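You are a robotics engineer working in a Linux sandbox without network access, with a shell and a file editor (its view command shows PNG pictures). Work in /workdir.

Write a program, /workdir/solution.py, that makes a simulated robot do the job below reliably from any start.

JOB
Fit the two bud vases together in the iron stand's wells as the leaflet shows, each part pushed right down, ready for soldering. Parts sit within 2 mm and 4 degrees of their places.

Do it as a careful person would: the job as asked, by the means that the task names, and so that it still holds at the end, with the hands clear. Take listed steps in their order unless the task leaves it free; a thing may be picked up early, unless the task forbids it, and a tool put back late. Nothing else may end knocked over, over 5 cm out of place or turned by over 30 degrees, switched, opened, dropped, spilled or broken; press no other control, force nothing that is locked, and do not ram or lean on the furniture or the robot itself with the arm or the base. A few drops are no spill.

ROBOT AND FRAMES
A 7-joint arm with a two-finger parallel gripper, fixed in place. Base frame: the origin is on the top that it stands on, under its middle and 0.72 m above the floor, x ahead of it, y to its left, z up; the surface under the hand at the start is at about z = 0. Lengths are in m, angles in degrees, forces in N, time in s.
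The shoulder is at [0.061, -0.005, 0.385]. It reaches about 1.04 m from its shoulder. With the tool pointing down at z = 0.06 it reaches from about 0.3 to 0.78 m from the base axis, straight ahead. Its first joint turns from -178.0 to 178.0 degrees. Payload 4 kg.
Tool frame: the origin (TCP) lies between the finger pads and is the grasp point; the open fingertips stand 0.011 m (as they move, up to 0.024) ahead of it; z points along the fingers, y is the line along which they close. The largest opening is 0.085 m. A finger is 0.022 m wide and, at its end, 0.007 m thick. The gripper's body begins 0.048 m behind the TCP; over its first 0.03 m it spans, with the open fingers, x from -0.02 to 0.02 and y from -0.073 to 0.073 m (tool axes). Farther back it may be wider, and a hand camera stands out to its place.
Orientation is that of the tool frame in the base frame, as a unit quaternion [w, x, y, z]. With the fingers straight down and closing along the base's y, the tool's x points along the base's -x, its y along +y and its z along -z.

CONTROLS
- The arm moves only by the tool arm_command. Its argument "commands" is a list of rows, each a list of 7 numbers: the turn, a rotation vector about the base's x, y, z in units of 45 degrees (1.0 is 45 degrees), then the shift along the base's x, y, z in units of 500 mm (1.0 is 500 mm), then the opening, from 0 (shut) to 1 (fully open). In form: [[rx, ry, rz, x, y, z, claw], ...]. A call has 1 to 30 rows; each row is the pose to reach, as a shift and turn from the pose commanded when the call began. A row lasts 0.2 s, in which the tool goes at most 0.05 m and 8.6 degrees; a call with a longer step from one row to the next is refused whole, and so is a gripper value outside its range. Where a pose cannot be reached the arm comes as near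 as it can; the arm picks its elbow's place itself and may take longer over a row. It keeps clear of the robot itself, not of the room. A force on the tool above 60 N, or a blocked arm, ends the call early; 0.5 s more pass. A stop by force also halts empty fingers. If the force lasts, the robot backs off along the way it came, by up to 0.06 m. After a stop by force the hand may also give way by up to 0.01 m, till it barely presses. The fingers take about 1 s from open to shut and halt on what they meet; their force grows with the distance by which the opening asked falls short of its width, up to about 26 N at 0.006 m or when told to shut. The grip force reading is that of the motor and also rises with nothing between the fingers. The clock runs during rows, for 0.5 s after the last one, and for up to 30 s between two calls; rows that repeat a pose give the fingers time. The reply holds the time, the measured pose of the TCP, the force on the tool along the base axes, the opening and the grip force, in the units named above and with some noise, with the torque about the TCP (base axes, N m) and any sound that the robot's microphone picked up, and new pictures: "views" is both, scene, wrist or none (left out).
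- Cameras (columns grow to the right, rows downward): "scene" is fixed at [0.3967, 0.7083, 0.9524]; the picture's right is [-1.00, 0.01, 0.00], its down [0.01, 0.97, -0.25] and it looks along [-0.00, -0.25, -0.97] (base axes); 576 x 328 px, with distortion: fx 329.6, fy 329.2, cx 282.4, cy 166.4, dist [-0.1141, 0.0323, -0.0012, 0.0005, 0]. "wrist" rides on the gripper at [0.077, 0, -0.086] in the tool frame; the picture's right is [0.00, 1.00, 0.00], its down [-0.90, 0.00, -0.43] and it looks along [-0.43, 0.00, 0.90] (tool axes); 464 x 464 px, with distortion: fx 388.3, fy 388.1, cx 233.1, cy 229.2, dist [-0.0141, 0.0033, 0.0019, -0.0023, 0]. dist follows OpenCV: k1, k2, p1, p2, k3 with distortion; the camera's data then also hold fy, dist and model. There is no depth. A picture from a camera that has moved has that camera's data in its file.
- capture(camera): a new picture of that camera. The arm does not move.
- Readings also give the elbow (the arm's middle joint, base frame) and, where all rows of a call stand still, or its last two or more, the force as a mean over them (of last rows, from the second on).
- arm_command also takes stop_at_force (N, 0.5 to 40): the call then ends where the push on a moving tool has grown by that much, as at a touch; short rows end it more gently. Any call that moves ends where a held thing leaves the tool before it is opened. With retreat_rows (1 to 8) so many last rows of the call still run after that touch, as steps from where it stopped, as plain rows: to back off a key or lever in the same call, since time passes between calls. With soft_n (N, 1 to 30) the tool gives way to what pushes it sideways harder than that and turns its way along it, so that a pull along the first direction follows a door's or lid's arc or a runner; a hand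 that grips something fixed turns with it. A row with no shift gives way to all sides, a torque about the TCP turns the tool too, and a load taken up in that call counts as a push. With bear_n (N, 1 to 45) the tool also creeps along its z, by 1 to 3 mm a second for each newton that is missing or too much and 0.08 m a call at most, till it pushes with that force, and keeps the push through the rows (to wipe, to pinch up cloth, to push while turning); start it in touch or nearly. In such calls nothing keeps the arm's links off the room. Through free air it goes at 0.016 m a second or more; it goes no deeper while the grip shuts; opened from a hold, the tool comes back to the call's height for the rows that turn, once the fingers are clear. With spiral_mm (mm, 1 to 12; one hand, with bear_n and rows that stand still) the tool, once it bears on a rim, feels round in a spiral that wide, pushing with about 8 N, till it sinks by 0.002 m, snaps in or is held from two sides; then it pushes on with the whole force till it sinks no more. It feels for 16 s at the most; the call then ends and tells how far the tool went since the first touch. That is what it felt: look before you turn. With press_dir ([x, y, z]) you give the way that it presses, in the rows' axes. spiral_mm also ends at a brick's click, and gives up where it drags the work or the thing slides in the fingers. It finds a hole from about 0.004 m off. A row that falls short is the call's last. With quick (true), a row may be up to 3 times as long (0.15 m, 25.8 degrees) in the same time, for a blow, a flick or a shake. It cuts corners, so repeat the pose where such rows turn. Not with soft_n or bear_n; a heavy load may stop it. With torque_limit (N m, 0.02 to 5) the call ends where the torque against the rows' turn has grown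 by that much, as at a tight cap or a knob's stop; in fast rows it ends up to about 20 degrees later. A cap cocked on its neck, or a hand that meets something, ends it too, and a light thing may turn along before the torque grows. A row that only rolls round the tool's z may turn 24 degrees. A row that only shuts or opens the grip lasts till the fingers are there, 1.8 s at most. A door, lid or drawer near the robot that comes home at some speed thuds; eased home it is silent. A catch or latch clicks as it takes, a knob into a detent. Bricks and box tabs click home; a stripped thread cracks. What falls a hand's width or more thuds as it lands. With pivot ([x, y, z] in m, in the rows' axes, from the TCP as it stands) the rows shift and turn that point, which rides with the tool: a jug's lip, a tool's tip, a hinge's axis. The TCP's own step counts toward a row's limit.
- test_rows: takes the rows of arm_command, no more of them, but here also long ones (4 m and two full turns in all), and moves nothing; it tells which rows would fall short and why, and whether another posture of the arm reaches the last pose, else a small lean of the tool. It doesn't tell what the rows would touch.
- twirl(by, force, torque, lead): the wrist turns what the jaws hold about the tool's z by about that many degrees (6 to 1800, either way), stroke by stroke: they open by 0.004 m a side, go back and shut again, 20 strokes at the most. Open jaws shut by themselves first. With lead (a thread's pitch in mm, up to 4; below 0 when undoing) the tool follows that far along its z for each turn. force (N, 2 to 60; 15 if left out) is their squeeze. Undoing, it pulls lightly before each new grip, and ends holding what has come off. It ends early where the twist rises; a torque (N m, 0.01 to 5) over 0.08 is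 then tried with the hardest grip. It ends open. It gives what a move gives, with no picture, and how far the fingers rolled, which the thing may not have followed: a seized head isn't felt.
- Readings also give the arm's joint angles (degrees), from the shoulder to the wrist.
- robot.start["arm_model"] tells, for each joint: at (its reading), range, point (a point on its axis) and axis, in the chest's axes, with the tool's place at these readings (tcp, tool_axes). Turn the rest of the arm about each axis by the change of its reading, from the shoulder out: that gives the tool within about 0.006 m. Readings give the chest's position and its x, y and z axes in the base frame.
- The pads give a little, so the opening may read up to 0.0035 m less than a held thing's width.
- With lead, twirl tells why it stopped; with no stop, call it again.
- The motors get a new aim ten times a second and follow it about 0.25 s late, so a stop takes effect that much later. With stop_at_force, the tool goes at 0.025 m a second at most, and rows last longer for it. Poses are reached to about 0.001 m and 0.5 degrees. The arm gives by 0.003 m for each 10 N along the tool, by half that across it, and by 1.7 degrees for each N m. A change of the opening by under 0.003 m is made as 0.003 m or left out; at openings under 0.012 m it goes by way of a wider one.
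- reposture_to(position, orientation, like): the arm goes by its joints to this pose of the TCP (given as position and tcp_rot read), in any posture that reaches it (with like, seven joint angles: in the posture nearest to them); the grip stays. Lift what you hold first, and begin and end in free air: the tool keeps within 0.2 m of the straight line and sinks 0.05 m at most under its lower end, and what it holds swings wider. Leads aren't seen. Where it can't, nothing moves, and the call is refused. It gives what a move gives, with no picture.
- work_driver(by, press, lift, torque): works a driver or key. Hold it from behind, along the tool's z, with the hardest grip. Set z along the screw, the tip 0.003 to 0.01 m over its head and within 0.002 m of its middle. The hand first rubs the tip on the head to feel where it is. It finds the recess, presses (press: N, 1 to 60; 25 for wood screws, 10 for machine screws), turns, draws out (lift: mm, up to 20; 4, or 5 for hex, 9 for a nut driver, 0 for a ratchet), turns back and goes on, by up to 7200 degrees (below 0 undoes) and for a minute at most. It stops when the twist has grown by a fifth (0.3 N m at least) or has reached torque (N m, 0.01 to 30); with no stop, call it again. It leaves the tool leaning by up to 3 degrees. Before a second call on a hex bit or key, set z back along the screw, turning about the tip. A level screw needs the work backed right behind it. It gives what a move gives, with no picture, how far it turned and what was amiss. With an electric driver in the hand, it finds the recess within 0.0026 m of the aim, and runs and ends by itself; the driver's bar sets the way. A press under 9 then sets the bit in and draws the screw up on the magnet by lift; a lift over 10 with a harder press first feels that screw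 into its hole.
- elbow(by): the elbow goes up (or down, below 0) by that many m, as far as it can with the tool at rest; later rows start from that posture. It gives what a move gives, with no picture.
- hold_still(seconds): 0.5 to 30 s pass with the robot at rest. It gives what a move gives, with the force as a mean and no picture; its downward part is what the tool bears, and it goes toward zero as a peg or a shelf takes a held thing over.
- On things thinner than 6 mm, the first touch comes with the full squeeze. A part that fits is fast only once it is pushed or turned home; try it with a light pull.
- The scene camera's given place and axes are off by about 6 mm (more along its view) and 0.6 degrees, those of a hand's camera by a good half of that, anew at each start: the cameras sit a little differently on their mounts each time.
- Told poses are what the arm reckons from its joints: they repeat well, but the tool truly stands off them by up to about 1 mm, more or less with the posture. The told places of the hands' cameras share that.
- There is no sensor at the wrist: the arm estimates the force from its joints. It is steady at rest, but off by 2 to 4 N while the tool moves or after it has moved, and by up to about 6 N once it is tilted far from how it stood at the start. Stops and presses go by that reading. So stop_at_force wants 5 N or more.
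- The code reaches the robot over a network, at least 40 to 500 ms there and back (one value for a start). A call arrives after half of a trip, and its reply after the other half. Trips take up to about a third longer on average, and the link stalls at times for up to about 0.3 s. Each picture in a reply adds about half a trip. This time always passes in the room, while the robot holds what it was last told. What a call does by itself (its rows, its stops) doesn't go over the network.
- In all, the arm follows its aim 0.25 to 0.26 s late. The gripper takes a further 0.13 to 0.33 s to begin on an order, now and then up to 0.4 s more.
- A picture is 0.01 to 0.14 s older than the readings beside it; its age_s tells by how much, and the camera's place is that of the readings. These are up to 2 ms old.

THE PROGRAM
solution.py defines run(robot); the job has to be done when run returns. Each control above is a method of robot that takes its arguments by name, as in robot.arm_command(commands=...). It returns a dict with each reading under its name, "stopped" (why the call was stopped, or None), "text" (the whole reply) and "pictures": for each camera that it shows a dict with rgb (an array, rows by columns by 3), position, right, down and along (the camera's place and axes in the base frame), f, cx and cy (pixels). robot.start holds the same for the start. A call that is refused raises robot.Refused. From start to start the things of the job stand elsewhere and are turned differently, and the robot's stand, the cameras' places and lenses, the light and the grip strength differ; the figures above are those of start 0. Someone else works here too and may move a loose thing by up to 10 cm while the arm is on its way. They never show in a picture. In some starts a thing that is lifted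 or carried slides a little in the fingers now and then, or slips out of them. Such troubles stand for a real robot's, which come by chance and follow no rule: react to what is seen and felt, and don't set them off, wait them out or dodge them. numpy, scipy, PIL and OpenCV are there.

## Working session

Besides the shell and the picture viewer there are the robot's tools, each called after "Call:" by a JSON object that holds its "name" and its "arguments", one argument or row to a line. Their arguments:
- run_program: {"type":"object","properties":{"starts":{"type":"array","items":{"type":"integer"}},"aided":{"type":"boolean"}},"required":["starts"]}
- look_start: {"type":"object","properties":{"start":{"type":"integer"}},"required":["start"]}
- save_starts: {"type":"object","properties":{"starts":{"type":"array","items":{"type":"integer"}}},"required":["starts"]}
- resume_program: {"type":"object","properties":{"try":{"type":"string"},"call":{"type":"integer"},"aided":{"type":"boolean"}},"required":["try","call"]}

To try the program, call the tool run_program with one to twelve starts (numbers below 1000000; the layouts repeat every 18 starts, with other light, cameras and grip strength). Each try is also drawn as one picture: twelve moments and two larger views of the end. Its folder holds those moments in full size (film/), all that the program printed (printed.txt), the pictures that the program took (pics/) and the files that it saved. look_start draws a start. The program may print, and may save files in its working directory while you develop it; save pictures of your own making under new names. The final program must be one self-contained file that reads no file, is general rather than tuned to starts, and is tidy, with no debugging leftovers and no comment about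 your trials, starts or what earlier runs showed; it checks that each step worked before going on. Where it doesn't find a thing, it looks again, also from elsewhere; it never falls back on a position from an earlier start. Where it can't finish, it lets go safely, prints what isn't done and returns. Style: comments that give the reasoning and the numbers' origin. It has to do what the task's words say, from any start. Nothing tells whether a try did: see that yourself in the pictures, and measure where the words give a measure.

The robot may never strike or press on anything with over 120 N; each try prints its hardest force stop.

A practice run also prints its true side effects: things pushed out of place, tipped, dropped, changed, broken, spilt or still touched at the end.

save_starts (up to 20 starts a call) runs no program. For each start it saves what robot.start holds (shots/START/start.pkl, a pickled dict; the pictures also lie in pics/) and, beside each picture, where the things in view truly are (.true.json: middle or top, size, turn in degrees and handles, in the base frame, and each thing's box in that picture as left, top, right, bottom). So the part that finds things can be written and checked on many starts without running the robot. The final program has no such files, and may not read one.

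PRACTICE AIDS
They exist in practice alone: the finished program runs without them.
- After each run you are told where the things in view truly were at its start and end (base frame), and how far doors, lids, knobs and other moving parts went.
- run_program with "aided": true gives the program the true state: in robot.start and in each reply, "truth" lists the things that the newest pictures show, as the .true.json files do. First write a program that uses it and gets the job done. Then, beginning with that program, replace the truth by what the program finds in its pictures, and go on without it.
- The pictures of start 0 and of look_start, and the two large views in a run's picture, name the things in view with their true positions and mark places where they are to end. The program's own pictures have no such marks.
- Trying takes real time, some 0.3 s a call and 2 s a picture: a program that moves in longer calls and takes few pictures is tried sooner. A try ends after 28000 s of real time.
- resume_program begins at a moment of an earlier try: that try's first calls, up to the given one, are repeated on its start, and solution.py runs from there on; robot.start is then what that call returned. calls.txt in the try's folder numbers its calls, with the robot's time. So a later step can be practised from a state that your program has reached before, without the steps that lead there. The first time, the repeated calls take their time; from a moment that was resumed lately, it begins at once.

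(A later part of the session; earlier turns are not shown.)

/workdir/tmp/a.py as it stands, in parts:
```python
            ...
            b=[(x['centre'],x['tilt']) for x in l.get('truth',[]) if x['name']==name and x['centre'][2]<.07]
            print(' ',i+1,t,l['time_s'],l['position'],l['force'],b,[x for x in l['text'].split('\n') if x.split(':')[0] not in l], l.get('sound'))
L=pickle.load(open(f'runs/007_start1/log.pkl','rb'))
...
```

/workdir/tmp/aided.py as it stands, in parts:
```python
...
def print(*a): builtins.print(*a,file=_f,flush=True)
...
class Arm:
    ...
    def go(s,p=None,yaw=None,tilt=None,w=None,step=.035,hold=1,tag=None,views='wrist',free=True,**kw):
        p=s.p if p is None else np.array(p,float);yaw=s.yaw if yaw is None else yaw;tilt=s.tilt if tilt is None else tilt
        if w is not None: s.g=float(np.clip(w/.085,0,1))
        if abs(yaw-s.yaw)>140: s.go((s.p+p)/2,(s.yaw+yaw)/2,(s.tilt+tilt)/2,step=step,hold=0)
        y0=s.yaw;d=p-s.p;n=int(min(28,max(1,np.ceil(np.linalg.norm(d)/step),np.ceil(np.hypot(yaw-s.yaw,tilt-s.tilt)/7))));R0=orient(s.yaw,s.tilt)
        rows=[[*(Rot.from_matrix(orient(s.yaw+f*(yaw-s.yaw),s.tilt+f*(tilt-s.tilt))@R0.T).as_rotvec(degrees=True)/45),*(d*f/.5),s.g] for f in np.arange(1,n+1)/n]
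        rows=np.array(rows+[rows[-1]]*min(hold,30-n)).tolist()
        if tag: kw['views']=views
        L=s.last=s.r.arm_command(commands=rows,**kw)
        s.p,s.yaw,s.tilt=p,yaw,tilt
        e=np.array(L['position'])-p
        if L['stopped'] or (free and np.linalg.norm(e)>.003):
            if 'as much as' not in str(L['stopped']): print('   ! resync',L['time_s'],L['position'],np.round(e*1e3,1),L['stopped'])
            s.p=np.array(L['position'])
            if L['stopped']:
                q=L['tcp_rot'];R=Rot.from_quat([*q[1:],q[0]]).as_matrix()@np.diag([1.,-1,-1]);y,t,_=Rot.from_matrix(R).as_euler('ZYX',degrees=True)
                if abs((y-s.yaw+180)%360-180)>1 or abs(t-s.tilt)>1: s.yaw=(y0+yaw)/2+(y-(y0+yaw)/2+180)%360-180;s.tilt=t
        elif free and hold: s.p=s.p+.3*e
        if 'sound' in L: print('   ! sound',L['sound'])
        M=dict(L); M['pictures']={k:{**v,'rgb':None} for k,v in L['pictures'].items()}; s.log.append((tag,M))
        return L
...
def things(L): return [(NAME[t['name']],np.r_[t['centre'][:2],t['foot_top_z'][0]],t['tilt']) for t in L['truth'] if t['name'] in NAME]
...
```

```bash
cd /workdir; mkdir -p src; cat > src/p1_model.py <<'EOF'
from dataclasses import dataclass, replace

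import cv2
import numpy as np
from scipy.optimize import least_squares
from scipy.spatial.transform import Rotation

MM = 1e-3
UP = np.array([0.0, 0.0, 1.0])
BOARD_TOP = 0.012
BOARD_HALF = np.array([0.27, 0.12])
STAND_TOP = 0.034
STAND_HALF = np.array([0.078, 0.034])
WELL_OFFSET = 0.045
WELL_RADIUS = 0.0246

@dataclass(frozen=True, eq=False)
class Kind:
    name: str
    profile: np.ndarray
    bores: tuple
    brass: bool

    @property
    def height(self):
        return self.profile[-1, 1]

    @property
    def radius(self):
        return self.profile[:, 0].max()

def kind(name, profile, bores, brass):
    return Kind(name, np.array(profile) * MM, tuple(np.array(bores) * MM), brass)

FOOT = kind('foot', [(23, 0), (24, 1), (24, 12), (21, 16), (14, 21), (9.5, 24), (9.5, 27.5), (6.3, 27.5), (6.3, 45.3), (4.7, 47)], (0, 3.7), False)
BEAD = kind('bead', [(11, 0), (12.8, 1.7), (13.5, 5), (12.8, 8.3), (11, 10)], (7.6, 7.6), True)
BELLY = kind('belly', [(10.5, 0), (11.5, 10), (16, 28), (22.5, 48), (26.3, 64), (27, 78), (23.7, 78), (23.7, 83.3), (22.3, 85)], (7.6, 21), False)
SHOULDER = kind('shoulder', [(27, 0), (26.7, 7), (24, 14), (18, 21), (10.5, 26), (10.5, 29), (6.3, 29), (6.3, 46.3), (4.7, 48)], (24.5, 3.7), False)
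NECK = kind('neck', [(10.5, 0), (9.4, 9), (9, 18), (9.4, 27), (10.5, 36), (6.3, 36), (6.3, 43.3), (4.7, 45)], (7.6, 3.7), False)
MOUTH = kind('mouth', [(12, 0), (12, 11), (14, 18), (22, 26), (21.8, 28)], (7.6, 0), True)
KINDS = (FOOT, BEAD, BELLY, SHOULDER, NECK, MOUTH)
EOF
cat > src/p2_vision.py <<'EOF'


# ---------------------------------------------------------------- geometry

def unit(v):
    return v / np.linalg.norm(v, axis=-1, keepdims=True)


def turn(rotvec):
    return Rotation.from_rotvec(rotvec).as_matrix()


def heading(degrees):
    return np.array([np.cos(np.radians(degrees)), np.sin(np.radians(degrees)), 0.0])


def fingertip(width):
    """How far the fingertips stand ahead of the TCP. The fingers swing on 57 mm links, which
    gives the data sheet's 11 mm when open and 24 mm when nearly shut."""
    return 0.024 - 0.057 * (1 - np.sqrt(1 - ((width / 2 - 0.006) / 0.057) ** 2))


def finger_boxes(width):
    """Pad, finger and linkage on the tool's +y side, as (low corner, high corner)."""
    tip, inner = fingertip(width), width / 2
    return [((-0.012, inner, tip - 0.038), (0.012, inner + 0.009, tip)),
            ((-0.015, inner + 0.005, tip - 0.045), (0.015, inner + 0.022, tip - 0.015)),
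            ((-0.020, 0.3 * inner, -0.048), (0.020, min(0.073, inner + 0.045), tip - 0.042))]


@dataclass(frozen=True, eq=False)
class Part:
    """A turned part: the middle of its bottom face and the direction from there to its top."""
    kind: Kind
    base: np.ndarray
    axis: np.ndarray

    @property
    def middle(self):
        return self.at(self.kind.height / 2)

    @property
    def lean(self):
        return np.degrees(np.arccos(np.clip(self.axis[2], -1, 1)))

    def at(self, height):
        return self.base + height * self.axis

    def moved(self, rotation, shift):
        return Part(self.kind, rotation @ self.base + shift, rotation @ self.axis)

    def depth(self, points):
        """How deep the points lie in the part, taken as solid; negative outside."""
        radius, height = self.kind.profile.T
        z = (points - self.base) @ self.axis
        r = np.sqrt(np.maximum(((points - self.base) ** 2).sum(-1) - z * z, 0))
        return np.minimum(np.interp(z, height, radius) - r, np.minimum(z, height[-1] - z))

    def edges(self, eye, spacing):
        """Points and tangents of the lines that show from the eye: the outline, the sharp
        creases and the bores in the end faces. Nothing is hidden yet."""
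        h = (eye - self.base) @ self.axis
        out = eye - self.base - h * self.axis + 1e-9
        rho, e1 = np.linalg.norm(out), unit(out)
        frame = np.array([e1, np.cross(self.axis, e1), self.axis])
        corners = np.vstack([[0, 0], self.kind.profile, [0, self.kind.height]])
        runs = np.diff(corners, axis=0)
        normals = unit(runs)[:, ::-1] * [1, -1]
        rows = []                                   # radius, height, angle, tangent (r, angle, z)

        def ring(r, z, keep):
            a = np.linspace(0, 2 * np.pi, int(2 * np.pi * r / spacing) + 4, endpoint=False)
            rows.extend((r, z, angle, 0, 1, 0) for angle in a[keep(a)])

        def facing(i, r, z, angle):
            return normals[i, 0] * (rho * np.cos(angle) - r) + normals[i, 1] * (h - z) > 0

        for i in range(1, len(runs)):
            r, z = corners[i]
            if normals[i - 1, 0] * normals[i, 1] > normals[i - 1, 1] * normals[i, 0]:   # convex
                sharp = normals[i - 1] @ normals[i] < 0.77                      # over 40 degrees
                join = np.logical_or if sharp else np.logical_xor
                ring(r, z, lambda a: join(facing(i - 1, r, z, a), facing(i, r, z, a)))
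            if normals[i, 0] > 0.01:                # the two lines where the sight grazes a cone
                cos = (r - normals[i, 1] / normals[i, 0] * (h - z)) / rho
                count = int(np.linalg.norm(runs[i]) / spacing + 0.5)
                for f in (np.arange(count) + 0.5) / max(count, 1) if abs(cos) < 1 else ():
                    rows.extend((*(corners[i] + f * runs[i]), side * np.arccos(cos),
                                 runs[i, 0], 0, runs[i, 1]) for side in (-1, 1))
        for r, z, seen in zip(self.kind.bores, (0, self.kind.height), (h < 0, h > self.kind.height)):
            if r and seen:
                ring(r, z, np.isfinite)
        r, z, a, dr, da, dz = np.array(rows).T
        c, s = np.cos(a), np.sin(a)
        return (self.base + np.c_[r * c, r * s, z] @ frame,
                unit(np.c_[dr * c - da * s, dr * s + da * c, dz]) @ frame)


@dataclass(frozen=True, eq=False)
class Stand:
    """The iron stand: the middle of its top face and the direction through its wells."""
    base: np.ndarray
    axis: np.ndarray

    @property
    def middle(self):
        return self.base

    def well(self, side):
        return self.base + side * WELL_OFFSET * self.axis

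    def moved(self, rotation, shift):
        return Stand(rotation @ self.base + shift, rotation @ self.axis)

    def depth(self, points):
        return np.full(points.shape[:-1], -1.0)

    def edges(self, eye, spacing):
        """The rims of the top face and of the wells."""
        frame = np.array([self.axis, np.cross(UP, self.axis)])
        a = np.arange(0, 2 * np.pi, spacing / WELL_RADIUS)
        points, tangents = [], []
        for side in (-1, 1):
            points.append(WELL_RADIUS * np.c_[np.cos(a), np.sin(a)] + [side * WELL_OFFSET, 0])
            tangents.append(np.c_[-np.sin(a), np.cos(a)])
            for along, across in (np.eye(2), np.eye(2)[::-1]):
                t = np.arange(spacing - STAND_HALF @ along, STAND_HALF @ along, spacing)
                points.append(np.outer(t, along) + side * STAND_HALF * across)
                tangents.append(np.tile(along, (len(t), 1)))
        return self.base + np.vstack(points) @ frame, np.vstack(tangents) @ frame


# ---------------------------------------------------------------- vision

def pixels(picture, in_camera):
    """Project points given in a camera's own axes through its lens (OpenCV's model)."""
    depth = np.maximum(in_camera[..., 2], 1e-3)
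    x, y = in_camera[..., 0] / depth, in_camera[..., 1] / depth
    k1, k2, p1, p2, k3 = picture.get('dist', np.zeros(5))
    r2 = np.minimum(x * x + y * y, 1.5)             # the polynomial only holds inside the picture
    scale = 1 + r2 * (k1 + r2 * (k2 + r2 * k3))
    u = picture['f'] * (x * scale + 2 * p1 * x * y + p2 * (r2 + 2 * x * x)) + picture['cx']
    v = picture.get('fy', picture['f']) * (y * scale + p1 * (r2 + 2 * y * y) + 2 * p2 * x * y)
    return np.stack([u, v + picture['cy']], -1)


def camera_axes(picture):
    u, _, vt = np.linalg.svd(np.stack([picture['right'], picture['down'], picture['along']], 1))
    return u @ vt


class Mount:
    """Where the wrist camera sits in the tool frame: as told at first, later as calibrated."""

    def __init__(self, start):
        w, x, y, z = start['tcp_rot']
        tool = Rotation.from_quat([x, y, z, w]).as_matrix()
        picture = start['pictures']['wrist']
        self.told_axes = self.axes = tool.T @ camera_axes(picture)
        self.place = tool.T @ (picture['position'] - np.array(start['position']))


class View:
    """A wrist picture with the pose of the tool that took it."""

    DIRECTIONS = 12

    def __init__(self, reply, mount):
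        self.picture, self.mount = reply['pictures']['wrist'], mount
        self.tcp, self.width = np.array(reply['position']), reply['width']
        self.tool = camera_axes(self.picture) @ mount.told_axes.T   # finer than tcp_rot's digits
        self.image = cv2.GaussianBlur(self.picture['rgb'].astype(np.float32), (0, 0), 0.7)
        self._maps = {}

    @property
    def eye(self):
        return self.tcp + self.tool @ self.mount.place

    def project(self, points):
        return pixels(self.picture, (points - self.eye) @ (self.tool @ self.mount.axes))

    def pixel_size(self, point):
        return np.linalg.norm(point - self.eye) / self.picture['f']

    def inside(self, uv, margin=3):
        return ((uv >= margin) & (uv < np.array(self.image.shape[1::-1]) - 1 - margin)).all(-1)

    def behind_fingers(self, points):
        """Whether the line of sight to each point passes through a finger (slab test)."""
        hidden = np.zeros(len(points), bool)
        for mirror in ([1, 1, 1], [1, -1, 1]):
            eye = self.mount.place * mirror
            rays = (points - self.tcp) @ self.tool * mirror - eye + 1e-12
            for box in finger_boxes(self.width):
                t = (np.array(box)[:, None] - eye) / rays
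                enter, leave = t.min(0).max(1), t.max(0).min(1)
                hidden |= (enter < leave) & (enter < 1) & (leave > 0)
        return hidden

    def outline(self, things, others=(), step=3):
        """The things' visible edge points, about step pixels apart, with their normals in the
        picture, and the share of the things' edges that is in sight."""
        eye = self.eye
        spacing = step * self.pixel_size(things[0].middle)
        points, tangents = map(np.vstack, zip(*(thing.edges(eye, spacing) for thing in things)))
        rays = unit(eye - points)
        near = np.geomspace(0.001, 0.09, 24)[:, None]
        keep = np.ones(len(points), bool)
        for thing in things:
            keep &= thing.depth(points[:, None] + near * rays[:, None]).max(1) < 0.15 * MM
        points, tangents, rays = points[keep], tangents[keep], rays[keep]
        uv = self.project(points)
        keep = self.inside(uv) & ~self.behind_fingers(points)
        for other in others:
            to_other = ((other.middle - points) * rays).sum(1)
            closest = points + to_other[:, None] * rays
            if np.linalg.norm(closest - other.middle, axis=1).min() < other.kind.height / 2 + 0.03:
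                along = np.maximum(to_other[:, None] + np.linspace(-0.05, 0.05, 34), 0.001)
                keep &= other.depth(points[:, None] + along[..., None] * rays[:, None]).max(1) < 0
        along = unit(self.project(points + 1e-4 * tangents) - uv + 1e-9)
        return points[keep], (along[:, ::-1] * [1, -1])[keep], keep.mean()

    def edge_maps(self, spread):
        """For each direction, how clearly (0 to 1) an edge across it lies within spread pixels."""
        if spread not in self._maps:
            level = cv2.blur(self.image.mean(2), (5, 5)) + DARK_LEVEL
            gx, gy = (cv2.Sobel(self.image, cv2.CV_32F, *d, scale=1 / 8) for d in ((1, 0), (0, 1)))
            xx, xy, yy = ((a * b).mean(2) / level ** 2 for a, b in ((gx, gx), (gx, gy), (gy, gy)))
            disc = cv2.getStructuringElement(cv2.MORPH_ELLIPSE, (2 * spread + 1,) * 2)
            maps = []
            for angle in np.arange(self.DIRECTIONS) * np.pi / self.DIRECTIONS:
                c, s = float(np.cos(angle)), float(np.sin(angle))
                across = np.maximum(c * c * xx + 2 * c * s * xy + s * s * yy, 0)
                edge = np.sqrt(across) - 1.5 * np.sqrt(np.maximum(xx + yy - across, 0))
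                edge = np.maximum(edge, 0) ** 2
                edge = edge / (edge + CLEAR_EDGE ** 2)
                maps.append(cv2.GaussianBlur(cv2.dilate(edge, disc), (0, 0), 0.5 + spread / 2))
            self._maps[spread] = np.array(maps)
        return self._maps[spread]

    def edge_scores(self, points, normals, spread):
        """The mean edge response for each of many placings of the same edge points."""
        angle = np.arctan2(normals[:, 1], normals[:, 0])
        direction = np.round(angle / np.pi * self.DIRECTIONS).astype(int) % self.DIRECTIONS
        uv = self.project(points)
        seen = self.inside(uv)
        u, v = np.moveaxis(np.round(uv * seen[..., None]).astype(int), -1, 0)
        return (self.edge_maps(spread)[direction, v, u] * seen).mean(-1)

    def nearest_edges(self, uv, normals, reach):
        """Along each normal: the offset in pixels of the best edge within reach, and how
        clear (0 to 1) it is."""
        t = np.arange(-reach - 1, reach + 1.01, 0.25)
        grid = (uv[:, None] + t[:, None] * normals[:, None]).astype(np.float32)
        colours = cv2.remap(self.image, grid[..., 0], grid[..., 1], cv2.INTER_CUBIC)
        slope = np.sqrt(((colours[:, 4:] - colours[:, :-4]) ** 2).mean(2))      # per pixel
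        t = t[2:-2]
        peak = (slope[:, 2:-2] >= slope[:, 1:-3]) & (slope[:, 2:-2] >= slope[:, 3:-1])
        merit = np.sqrt(slope[:, 2:-2]) * peak * np.exp(-(t[2:-2] / reach) ** 2)
        rows, best = np.arange(len(uv)), merit.argmax(1) + 2
        left, top, right = (slope[rows, best + k] for k in (-2, 0, 2))
        fine = np.clip((right - left) / np.maximum(2 * top - left - right, 1e-3) / 4, -0.25, 0.25)
        edge = (top * (merit.max(1) > 0) / (colours[rows, best + 2].mean(1) + DARK_LEVEL)) ** 2
        return t[best] + fine, edge / (edge + CLEAR_EDGE ** 2)


DARK_LEVEL = 25     # grey levels added before taking contrasts, so that grain in the dark is no edge
CLEAR_EDGE = 0.04   # contrast per pixel that counts as half an edge; grain gives about 0.01
EOF
cat > tmp/dev.py <<'EOF'
import sys,glob,pickle,json,os,time
import numpy as np, cv2
np.set_printoptions(suppress=True,linewidth=200,precision=3)
for f in sorted(glob.glob('/workdir/src/p[0-9]*.py')): exec(compile(open(f).read(),f,'exec'))
NAME={'vase foot':'FOOT','brass bead':'BEAD','engraved belly':'BELLY','vase shoulder':'SHOULDER','vase neck':'NECK','flared mouth':'MOUTH'}
def loadrun(d):
    s=int(d.split('start')[1]); L=pickle.load(open(d+'/log.pkl','rb'))
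    start=pickle.load(open(f'/workdir/shots/{s}/start.pkl','rb')) if os.path.exists(f'/workdir/shots/{s}/start.pkl') else None
    files=[f for f in sorted(glob.glob(d+'/pics/*_wrist.png'),key=lambda f:int(os.path.basename(f).split('_')[0])) if '000_' not in f]
    out=[]
    for (t,l),f in zip([(t,l) for t,l in L if 'wrist' in l['pictures']],files):
        l['pictures']['wrist']['rgb']=cv2.imread(f)[:,:,::-1].copy(); out.append((t,l))
    return start,out
def truth(l):
    return [(Part(globals()[NAME[t['name']]],np.r_[t['centre'][:2],t['foot_top_z'][0]],UP),t['tilt']) for t in l['truth'] if t['name'] in NAME]
def overlay(view,things,others=(),sc=3,pad=12,gamma=.7,size=None):
    P,n,_=view.outline(things,others,step=2); uv=view.project(P)
    im=cv2.resize((255*(view.picture['rgb'][:,:,::-1]/255.)**gamma).astype(np.uint8),None,fx=sc,fy=sc,interpolation=cv2.INTER_CUBIC)
    for p in uv: cv2.circle(im,(int(round((p[0]+.5)*sc-.5)),int(round((p[1]+.5)*sc-.5))),1 if sc>2 else 0,(0,255,0),-1)
    lo=np.maximum(uv.min(0)-pad,0).astype(int)*sc; hi=(uv.max(0)+pad).astype(int)*sc
    im=im[lo[1]:hi[1],lo[0]:hi[0]]
    if size: f=size/max(im.shape[:2]); im=cv2.resize(im,None,fx=f,fy=f,interpolation=cv2.INTER_AREA)
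    return im
def montage(ims,cols,out='/workdir/tmp/m.png'):
    h=max(i.shape[0] for i in ims); w=max(i.shape[1] for i in ims)
    M=np.zeros(((len(ims)+cols-1)//cols*h,cols*w,3),np.uint8)
    for k,i in enumerate(ims): M[k//cols*h:k//cols*h+i.shape[0],k%cols*w:k%cols*w+i.shape[1]]=i
    cv2.imwrite(out,M)
RUNS=['/workdir/runs/006_start2']+[f'/workdir/runs/007_start{s}' for s in (0,1,3,4,5,6,7,8,9,10)]
EOF
cat > src/p3_fit.py <<'EOF'


class Freedom:
    """The ways in which things may be moved to match a picture: shifts along some directions
    and turns about some axes through a pivot. spreads says how far each is expected to go."""

    def __init__(self, shifts, turns, pivot, spreads):
        self.shifts, self.turns = np.reshape(shifts, (-1, 3)), np.reshape(turns, (-1, 3))
        self.pivot, self.spreads = pivot, np.array(spreads, float)

    def motion(self, amounts):
        """Rotation and shift for one row of amounts, or a stack of them for several rows."""
        n = len(self.shifts)
        rotation = turn(amounts[..., n:] @ self.turns)
        return rotation, self.pivot - rotation @ self.pivot + amounts[..., :n] @ self.shifts

    def apply(self, things, amounts):
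        return [thing.moved(*self.motion(amounts)) for thing in things]

    def velocities(self, points):
        return ([np.tile(d, (len(points), 1)) for d in self.shifts]
                + [np.cross(a, points - self.pivot) for a in self.turns])


def level_freedom(thing, spread=0.01, turning=False):
    """Sliding on a level surface."""
    return Freedom(np.eye(3)[:2], [UP] * turning, thing.middle, [spread] * 2 + [0.3] * turning)


def grid(*axes):
    """All combinations of evenly spaced values; each axis is (low, high, step)."""
    values = [np.linspace(lo, hi, int(round((hi - lo) / step)) + 1) for lo, hi, step in axes]
    return np.stack(np.meshgrid(*values, indexing='ij'), -1).reshape(-1, len(axes))


def scan(view, things, freedom, amounts, spread, others=()):
    """How well the things' outline meets edges after each of the given motions."""
    points, normals, _ = view.outline(things, others, step=2 + spread)
    if len(points) < 10:
        return np.zeros(len(amounts))
    rotation, shift = freedom.motion(amounts)
    return view.edge_scores(points @ rotation.transpose(0, 2, 1) + shift[:, None], normals, spread)


def refine(views, things, freedom, others=(), amounts=None, reaches=(3, 3, 2, 2, 1.5, 1.5)):
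    """Pull the things' outline onto the nearest edges by robust least squares, searching ever
    less far. Returns the moved things."""
    amounts = np.zeros(len(freedom.spreads)) if amounts is None else amounts
    for reach in reaches:
        moved = freedom.apply(things, amounts)
        rows = []
        for view in views:
            points, normals, _ = view.outline(moved, others)
            if len(points):
                uv = view.project(points)
                slopes = [((view.project(points + 1e-4 * v) - uv) * normals).sum(1) / 1e-4
                          for v in freedom.velocities(points)]
                rows.append(np.column_stack([*slopes, *view.nearest_edges(uv, normals, reach)]))
        if not rows:
            break
        rows = np.vstack(rows)
        slopes, offsets, clear = rows[:, :-2], rows[:, -2], rows[:, -1]
        prior, step = np.diag(freedom.spreads ** -2), 0 * amounts
        for _ in range(5):
            weighted = slopes.T * clear / (1 + ((offsets - slopes @ step) / (reach / 3)) ** 2)
            step = np.linalg.solve(weighted @ slopes + prior, weighted @ offsets - prior @ amounts)
        amounts = amounts + step
    return freedom.apply(things, amounts)


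def agreement(view, things, others=()):
    """The share of the visible outline that has an edge within a pixel, and the share of the
    outline that is visible."""
    points, normals, in_sight = view.outline(things, others)
    if len(points) < 10:
        return 0.0, 0.0
    offsets, clear = view.nearest_edges(view.project(points), normals, 1.5)
    return float((clear * np.exp(-offsets ** 4)).mean()), in_sight


def calibrate(views, stand, others=()):
    """Fit the camera's mount and the stand's place together. The views differ in the hand's
    turn and height, so an error of the mount cannot pass for a shift of the stand."""
    mount = views[0].mount
    axes, place = mount.axes, mount.place
    freedom = level_freedom(stand, turning=True)
    expected = np.array([3 * MM] * 3 + [0.006] * 3)         # the mount's stated tolerance
    x = np.zeros(9)

    def set_mount(x):
        mount.place, mount.axes = place + x[:3], turn(x[3:6]) @ axes
        return freedom.motion(x[6:])

    for reach in (9, 7, 5, 4, 3, 2, 1.5, 1.5):
        rotation, shift = set_mount(x)
        matches = []
        for view in views:
            points, normals, _ = view.outline([stand.moved(rotation, shift)], others)
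            if len(points):
                uv = view.project(points)
                offsets, clear = view.nearest_edges(uv, normals, reach)
                matches.append((view, (points - shift) @ rotation, normals,
                                (uv * normals).sum(1) + offsets, clear))

        def misfit(x):
            rotation, shift = set_mount(x)
            return np.concatenate([x[:6] / expected] + [
                clear * ((view.project(points @ rotation.T + shift) * normals).sum(1) - seen)
                for view, points, normals, seen, clear in matches])

        x = least_squares(misfit, x, loss='cauchy', f_scale=reach / 4, x_scale=MM).x
    return stand.moved(*set_mount(x))
EOF
cat > tmp/t1.py <<'EOF'
exec(open('/workdir/tmp/dev.py').read())
cal={}
for d in RUNS:
    start,L=loadrun(d); m=Mount(start); p0,a0=m.place.copy(),m.axes.copy()
    V=[View(l,m) for t,l in L if t in('first','survey','cal')]
    t=[t for t in L[0][1]['truth'] if 'stand' in t['name']][0]
    st=Stand(np.r_[t['centre'][:2],STAND_TOP],heading(t['yaw']))
    oth=[p for p,_ in truth(L[0][1])]
    t0=time.time(); s=calibrate(V,st,oth)
    print(d[-7:],'place',m.place*1e3,'rot',Rotation.from_matrix(m.axes@a0.T).as_rotvec(degrees=True),'stand err',(s.base-st.base)[:2]*1e3,np.array([agreement(v,[s],oth)[0] for v in V]).round(2),round(time.time()-t0,1))
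    cal[d]=m
pickle.dump(cal,open('/workdir/tmp/cal.pkl','wb'))
EOF
python3 tmp/t1.py
```

```text
_start2 place [ 79.443  -0.306 -86.781] rot [-0.323 -0.255 -0.332] stand err [-0.163 -0.282] [0.83 0.8  0.89 0.75 0.81 0.83] 0.4
_start0 place [ 74.882   1.237 -91.517] rot [-0.377 -0.215 -0.289] stand err [-0.512  0.062] [0.77 0.73 0.85 0.65 0.72 0.69] 0.4
_start1 place [ 74.964   1.436 -83.721] rot [-0.115  0.081  0.03 ] stand err [-0.129 -0.146] [0.8  0.77 0.89 0.76 0.79 0.81] 0.4
_start3 place [ 79.007   1.541 -88.498] rot [ 0.489 -0.305 -0.185] stand err [-0.631  0.478] [0.79 0.83 0.92 0.75 0.81 0.82] 0.4
_start4 place [ 79.61    2.424 -86.294] rot [-0.287 -0.282 -0.047] stand err [-0.266  0.371] [0.77 0.73 0.85 0.64 0.74 0.74] 0.4
_start5 place [ 73.299  -0.167 -85.577] rot [-0.475  0.255 -0.105] stand err [-1.363  0.515] [0.8  0.73 0.81 0.61 0.72 0.74] 0.5
_start6 place [ 73.764   1.276 -79.02 ] rot [-0.031 -0.114 -0.085] stand err [-0.59   0.461] [0.78 0.72 0.86 0.7  0.74 0.78] 0.3
_start7 place [ 76.377   2.003 -83.268] rot [-0.042 -0.495 -0.168] stand err [0.215 0.297] [0.75 0.73 0.88 0.69 0.76 0.77] 0.4
_start8 place [ 70.328   0.289 -76.62 ] rot [ 0.069 -0.132 -0.047] stand err [-0.883 -0.305] [0.76 0.77 0.85 0.66 0.73 0.73] 0.5
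_start9 place [ 73.12    1.806 -84.603] rot [ 0.129  0.237 -0.496] stand err [0.027 0.099] [0.87 0.77 0.91 0.78 0.8  0.82] 0.4
start10 place [ 75.031   1.674 -85.265] rot [ 0.103  0.06  -0.053] stand err [0.187 0.33 ] [0.79 0.72 0.83 0.58 0.72 0.69] 0.5
```

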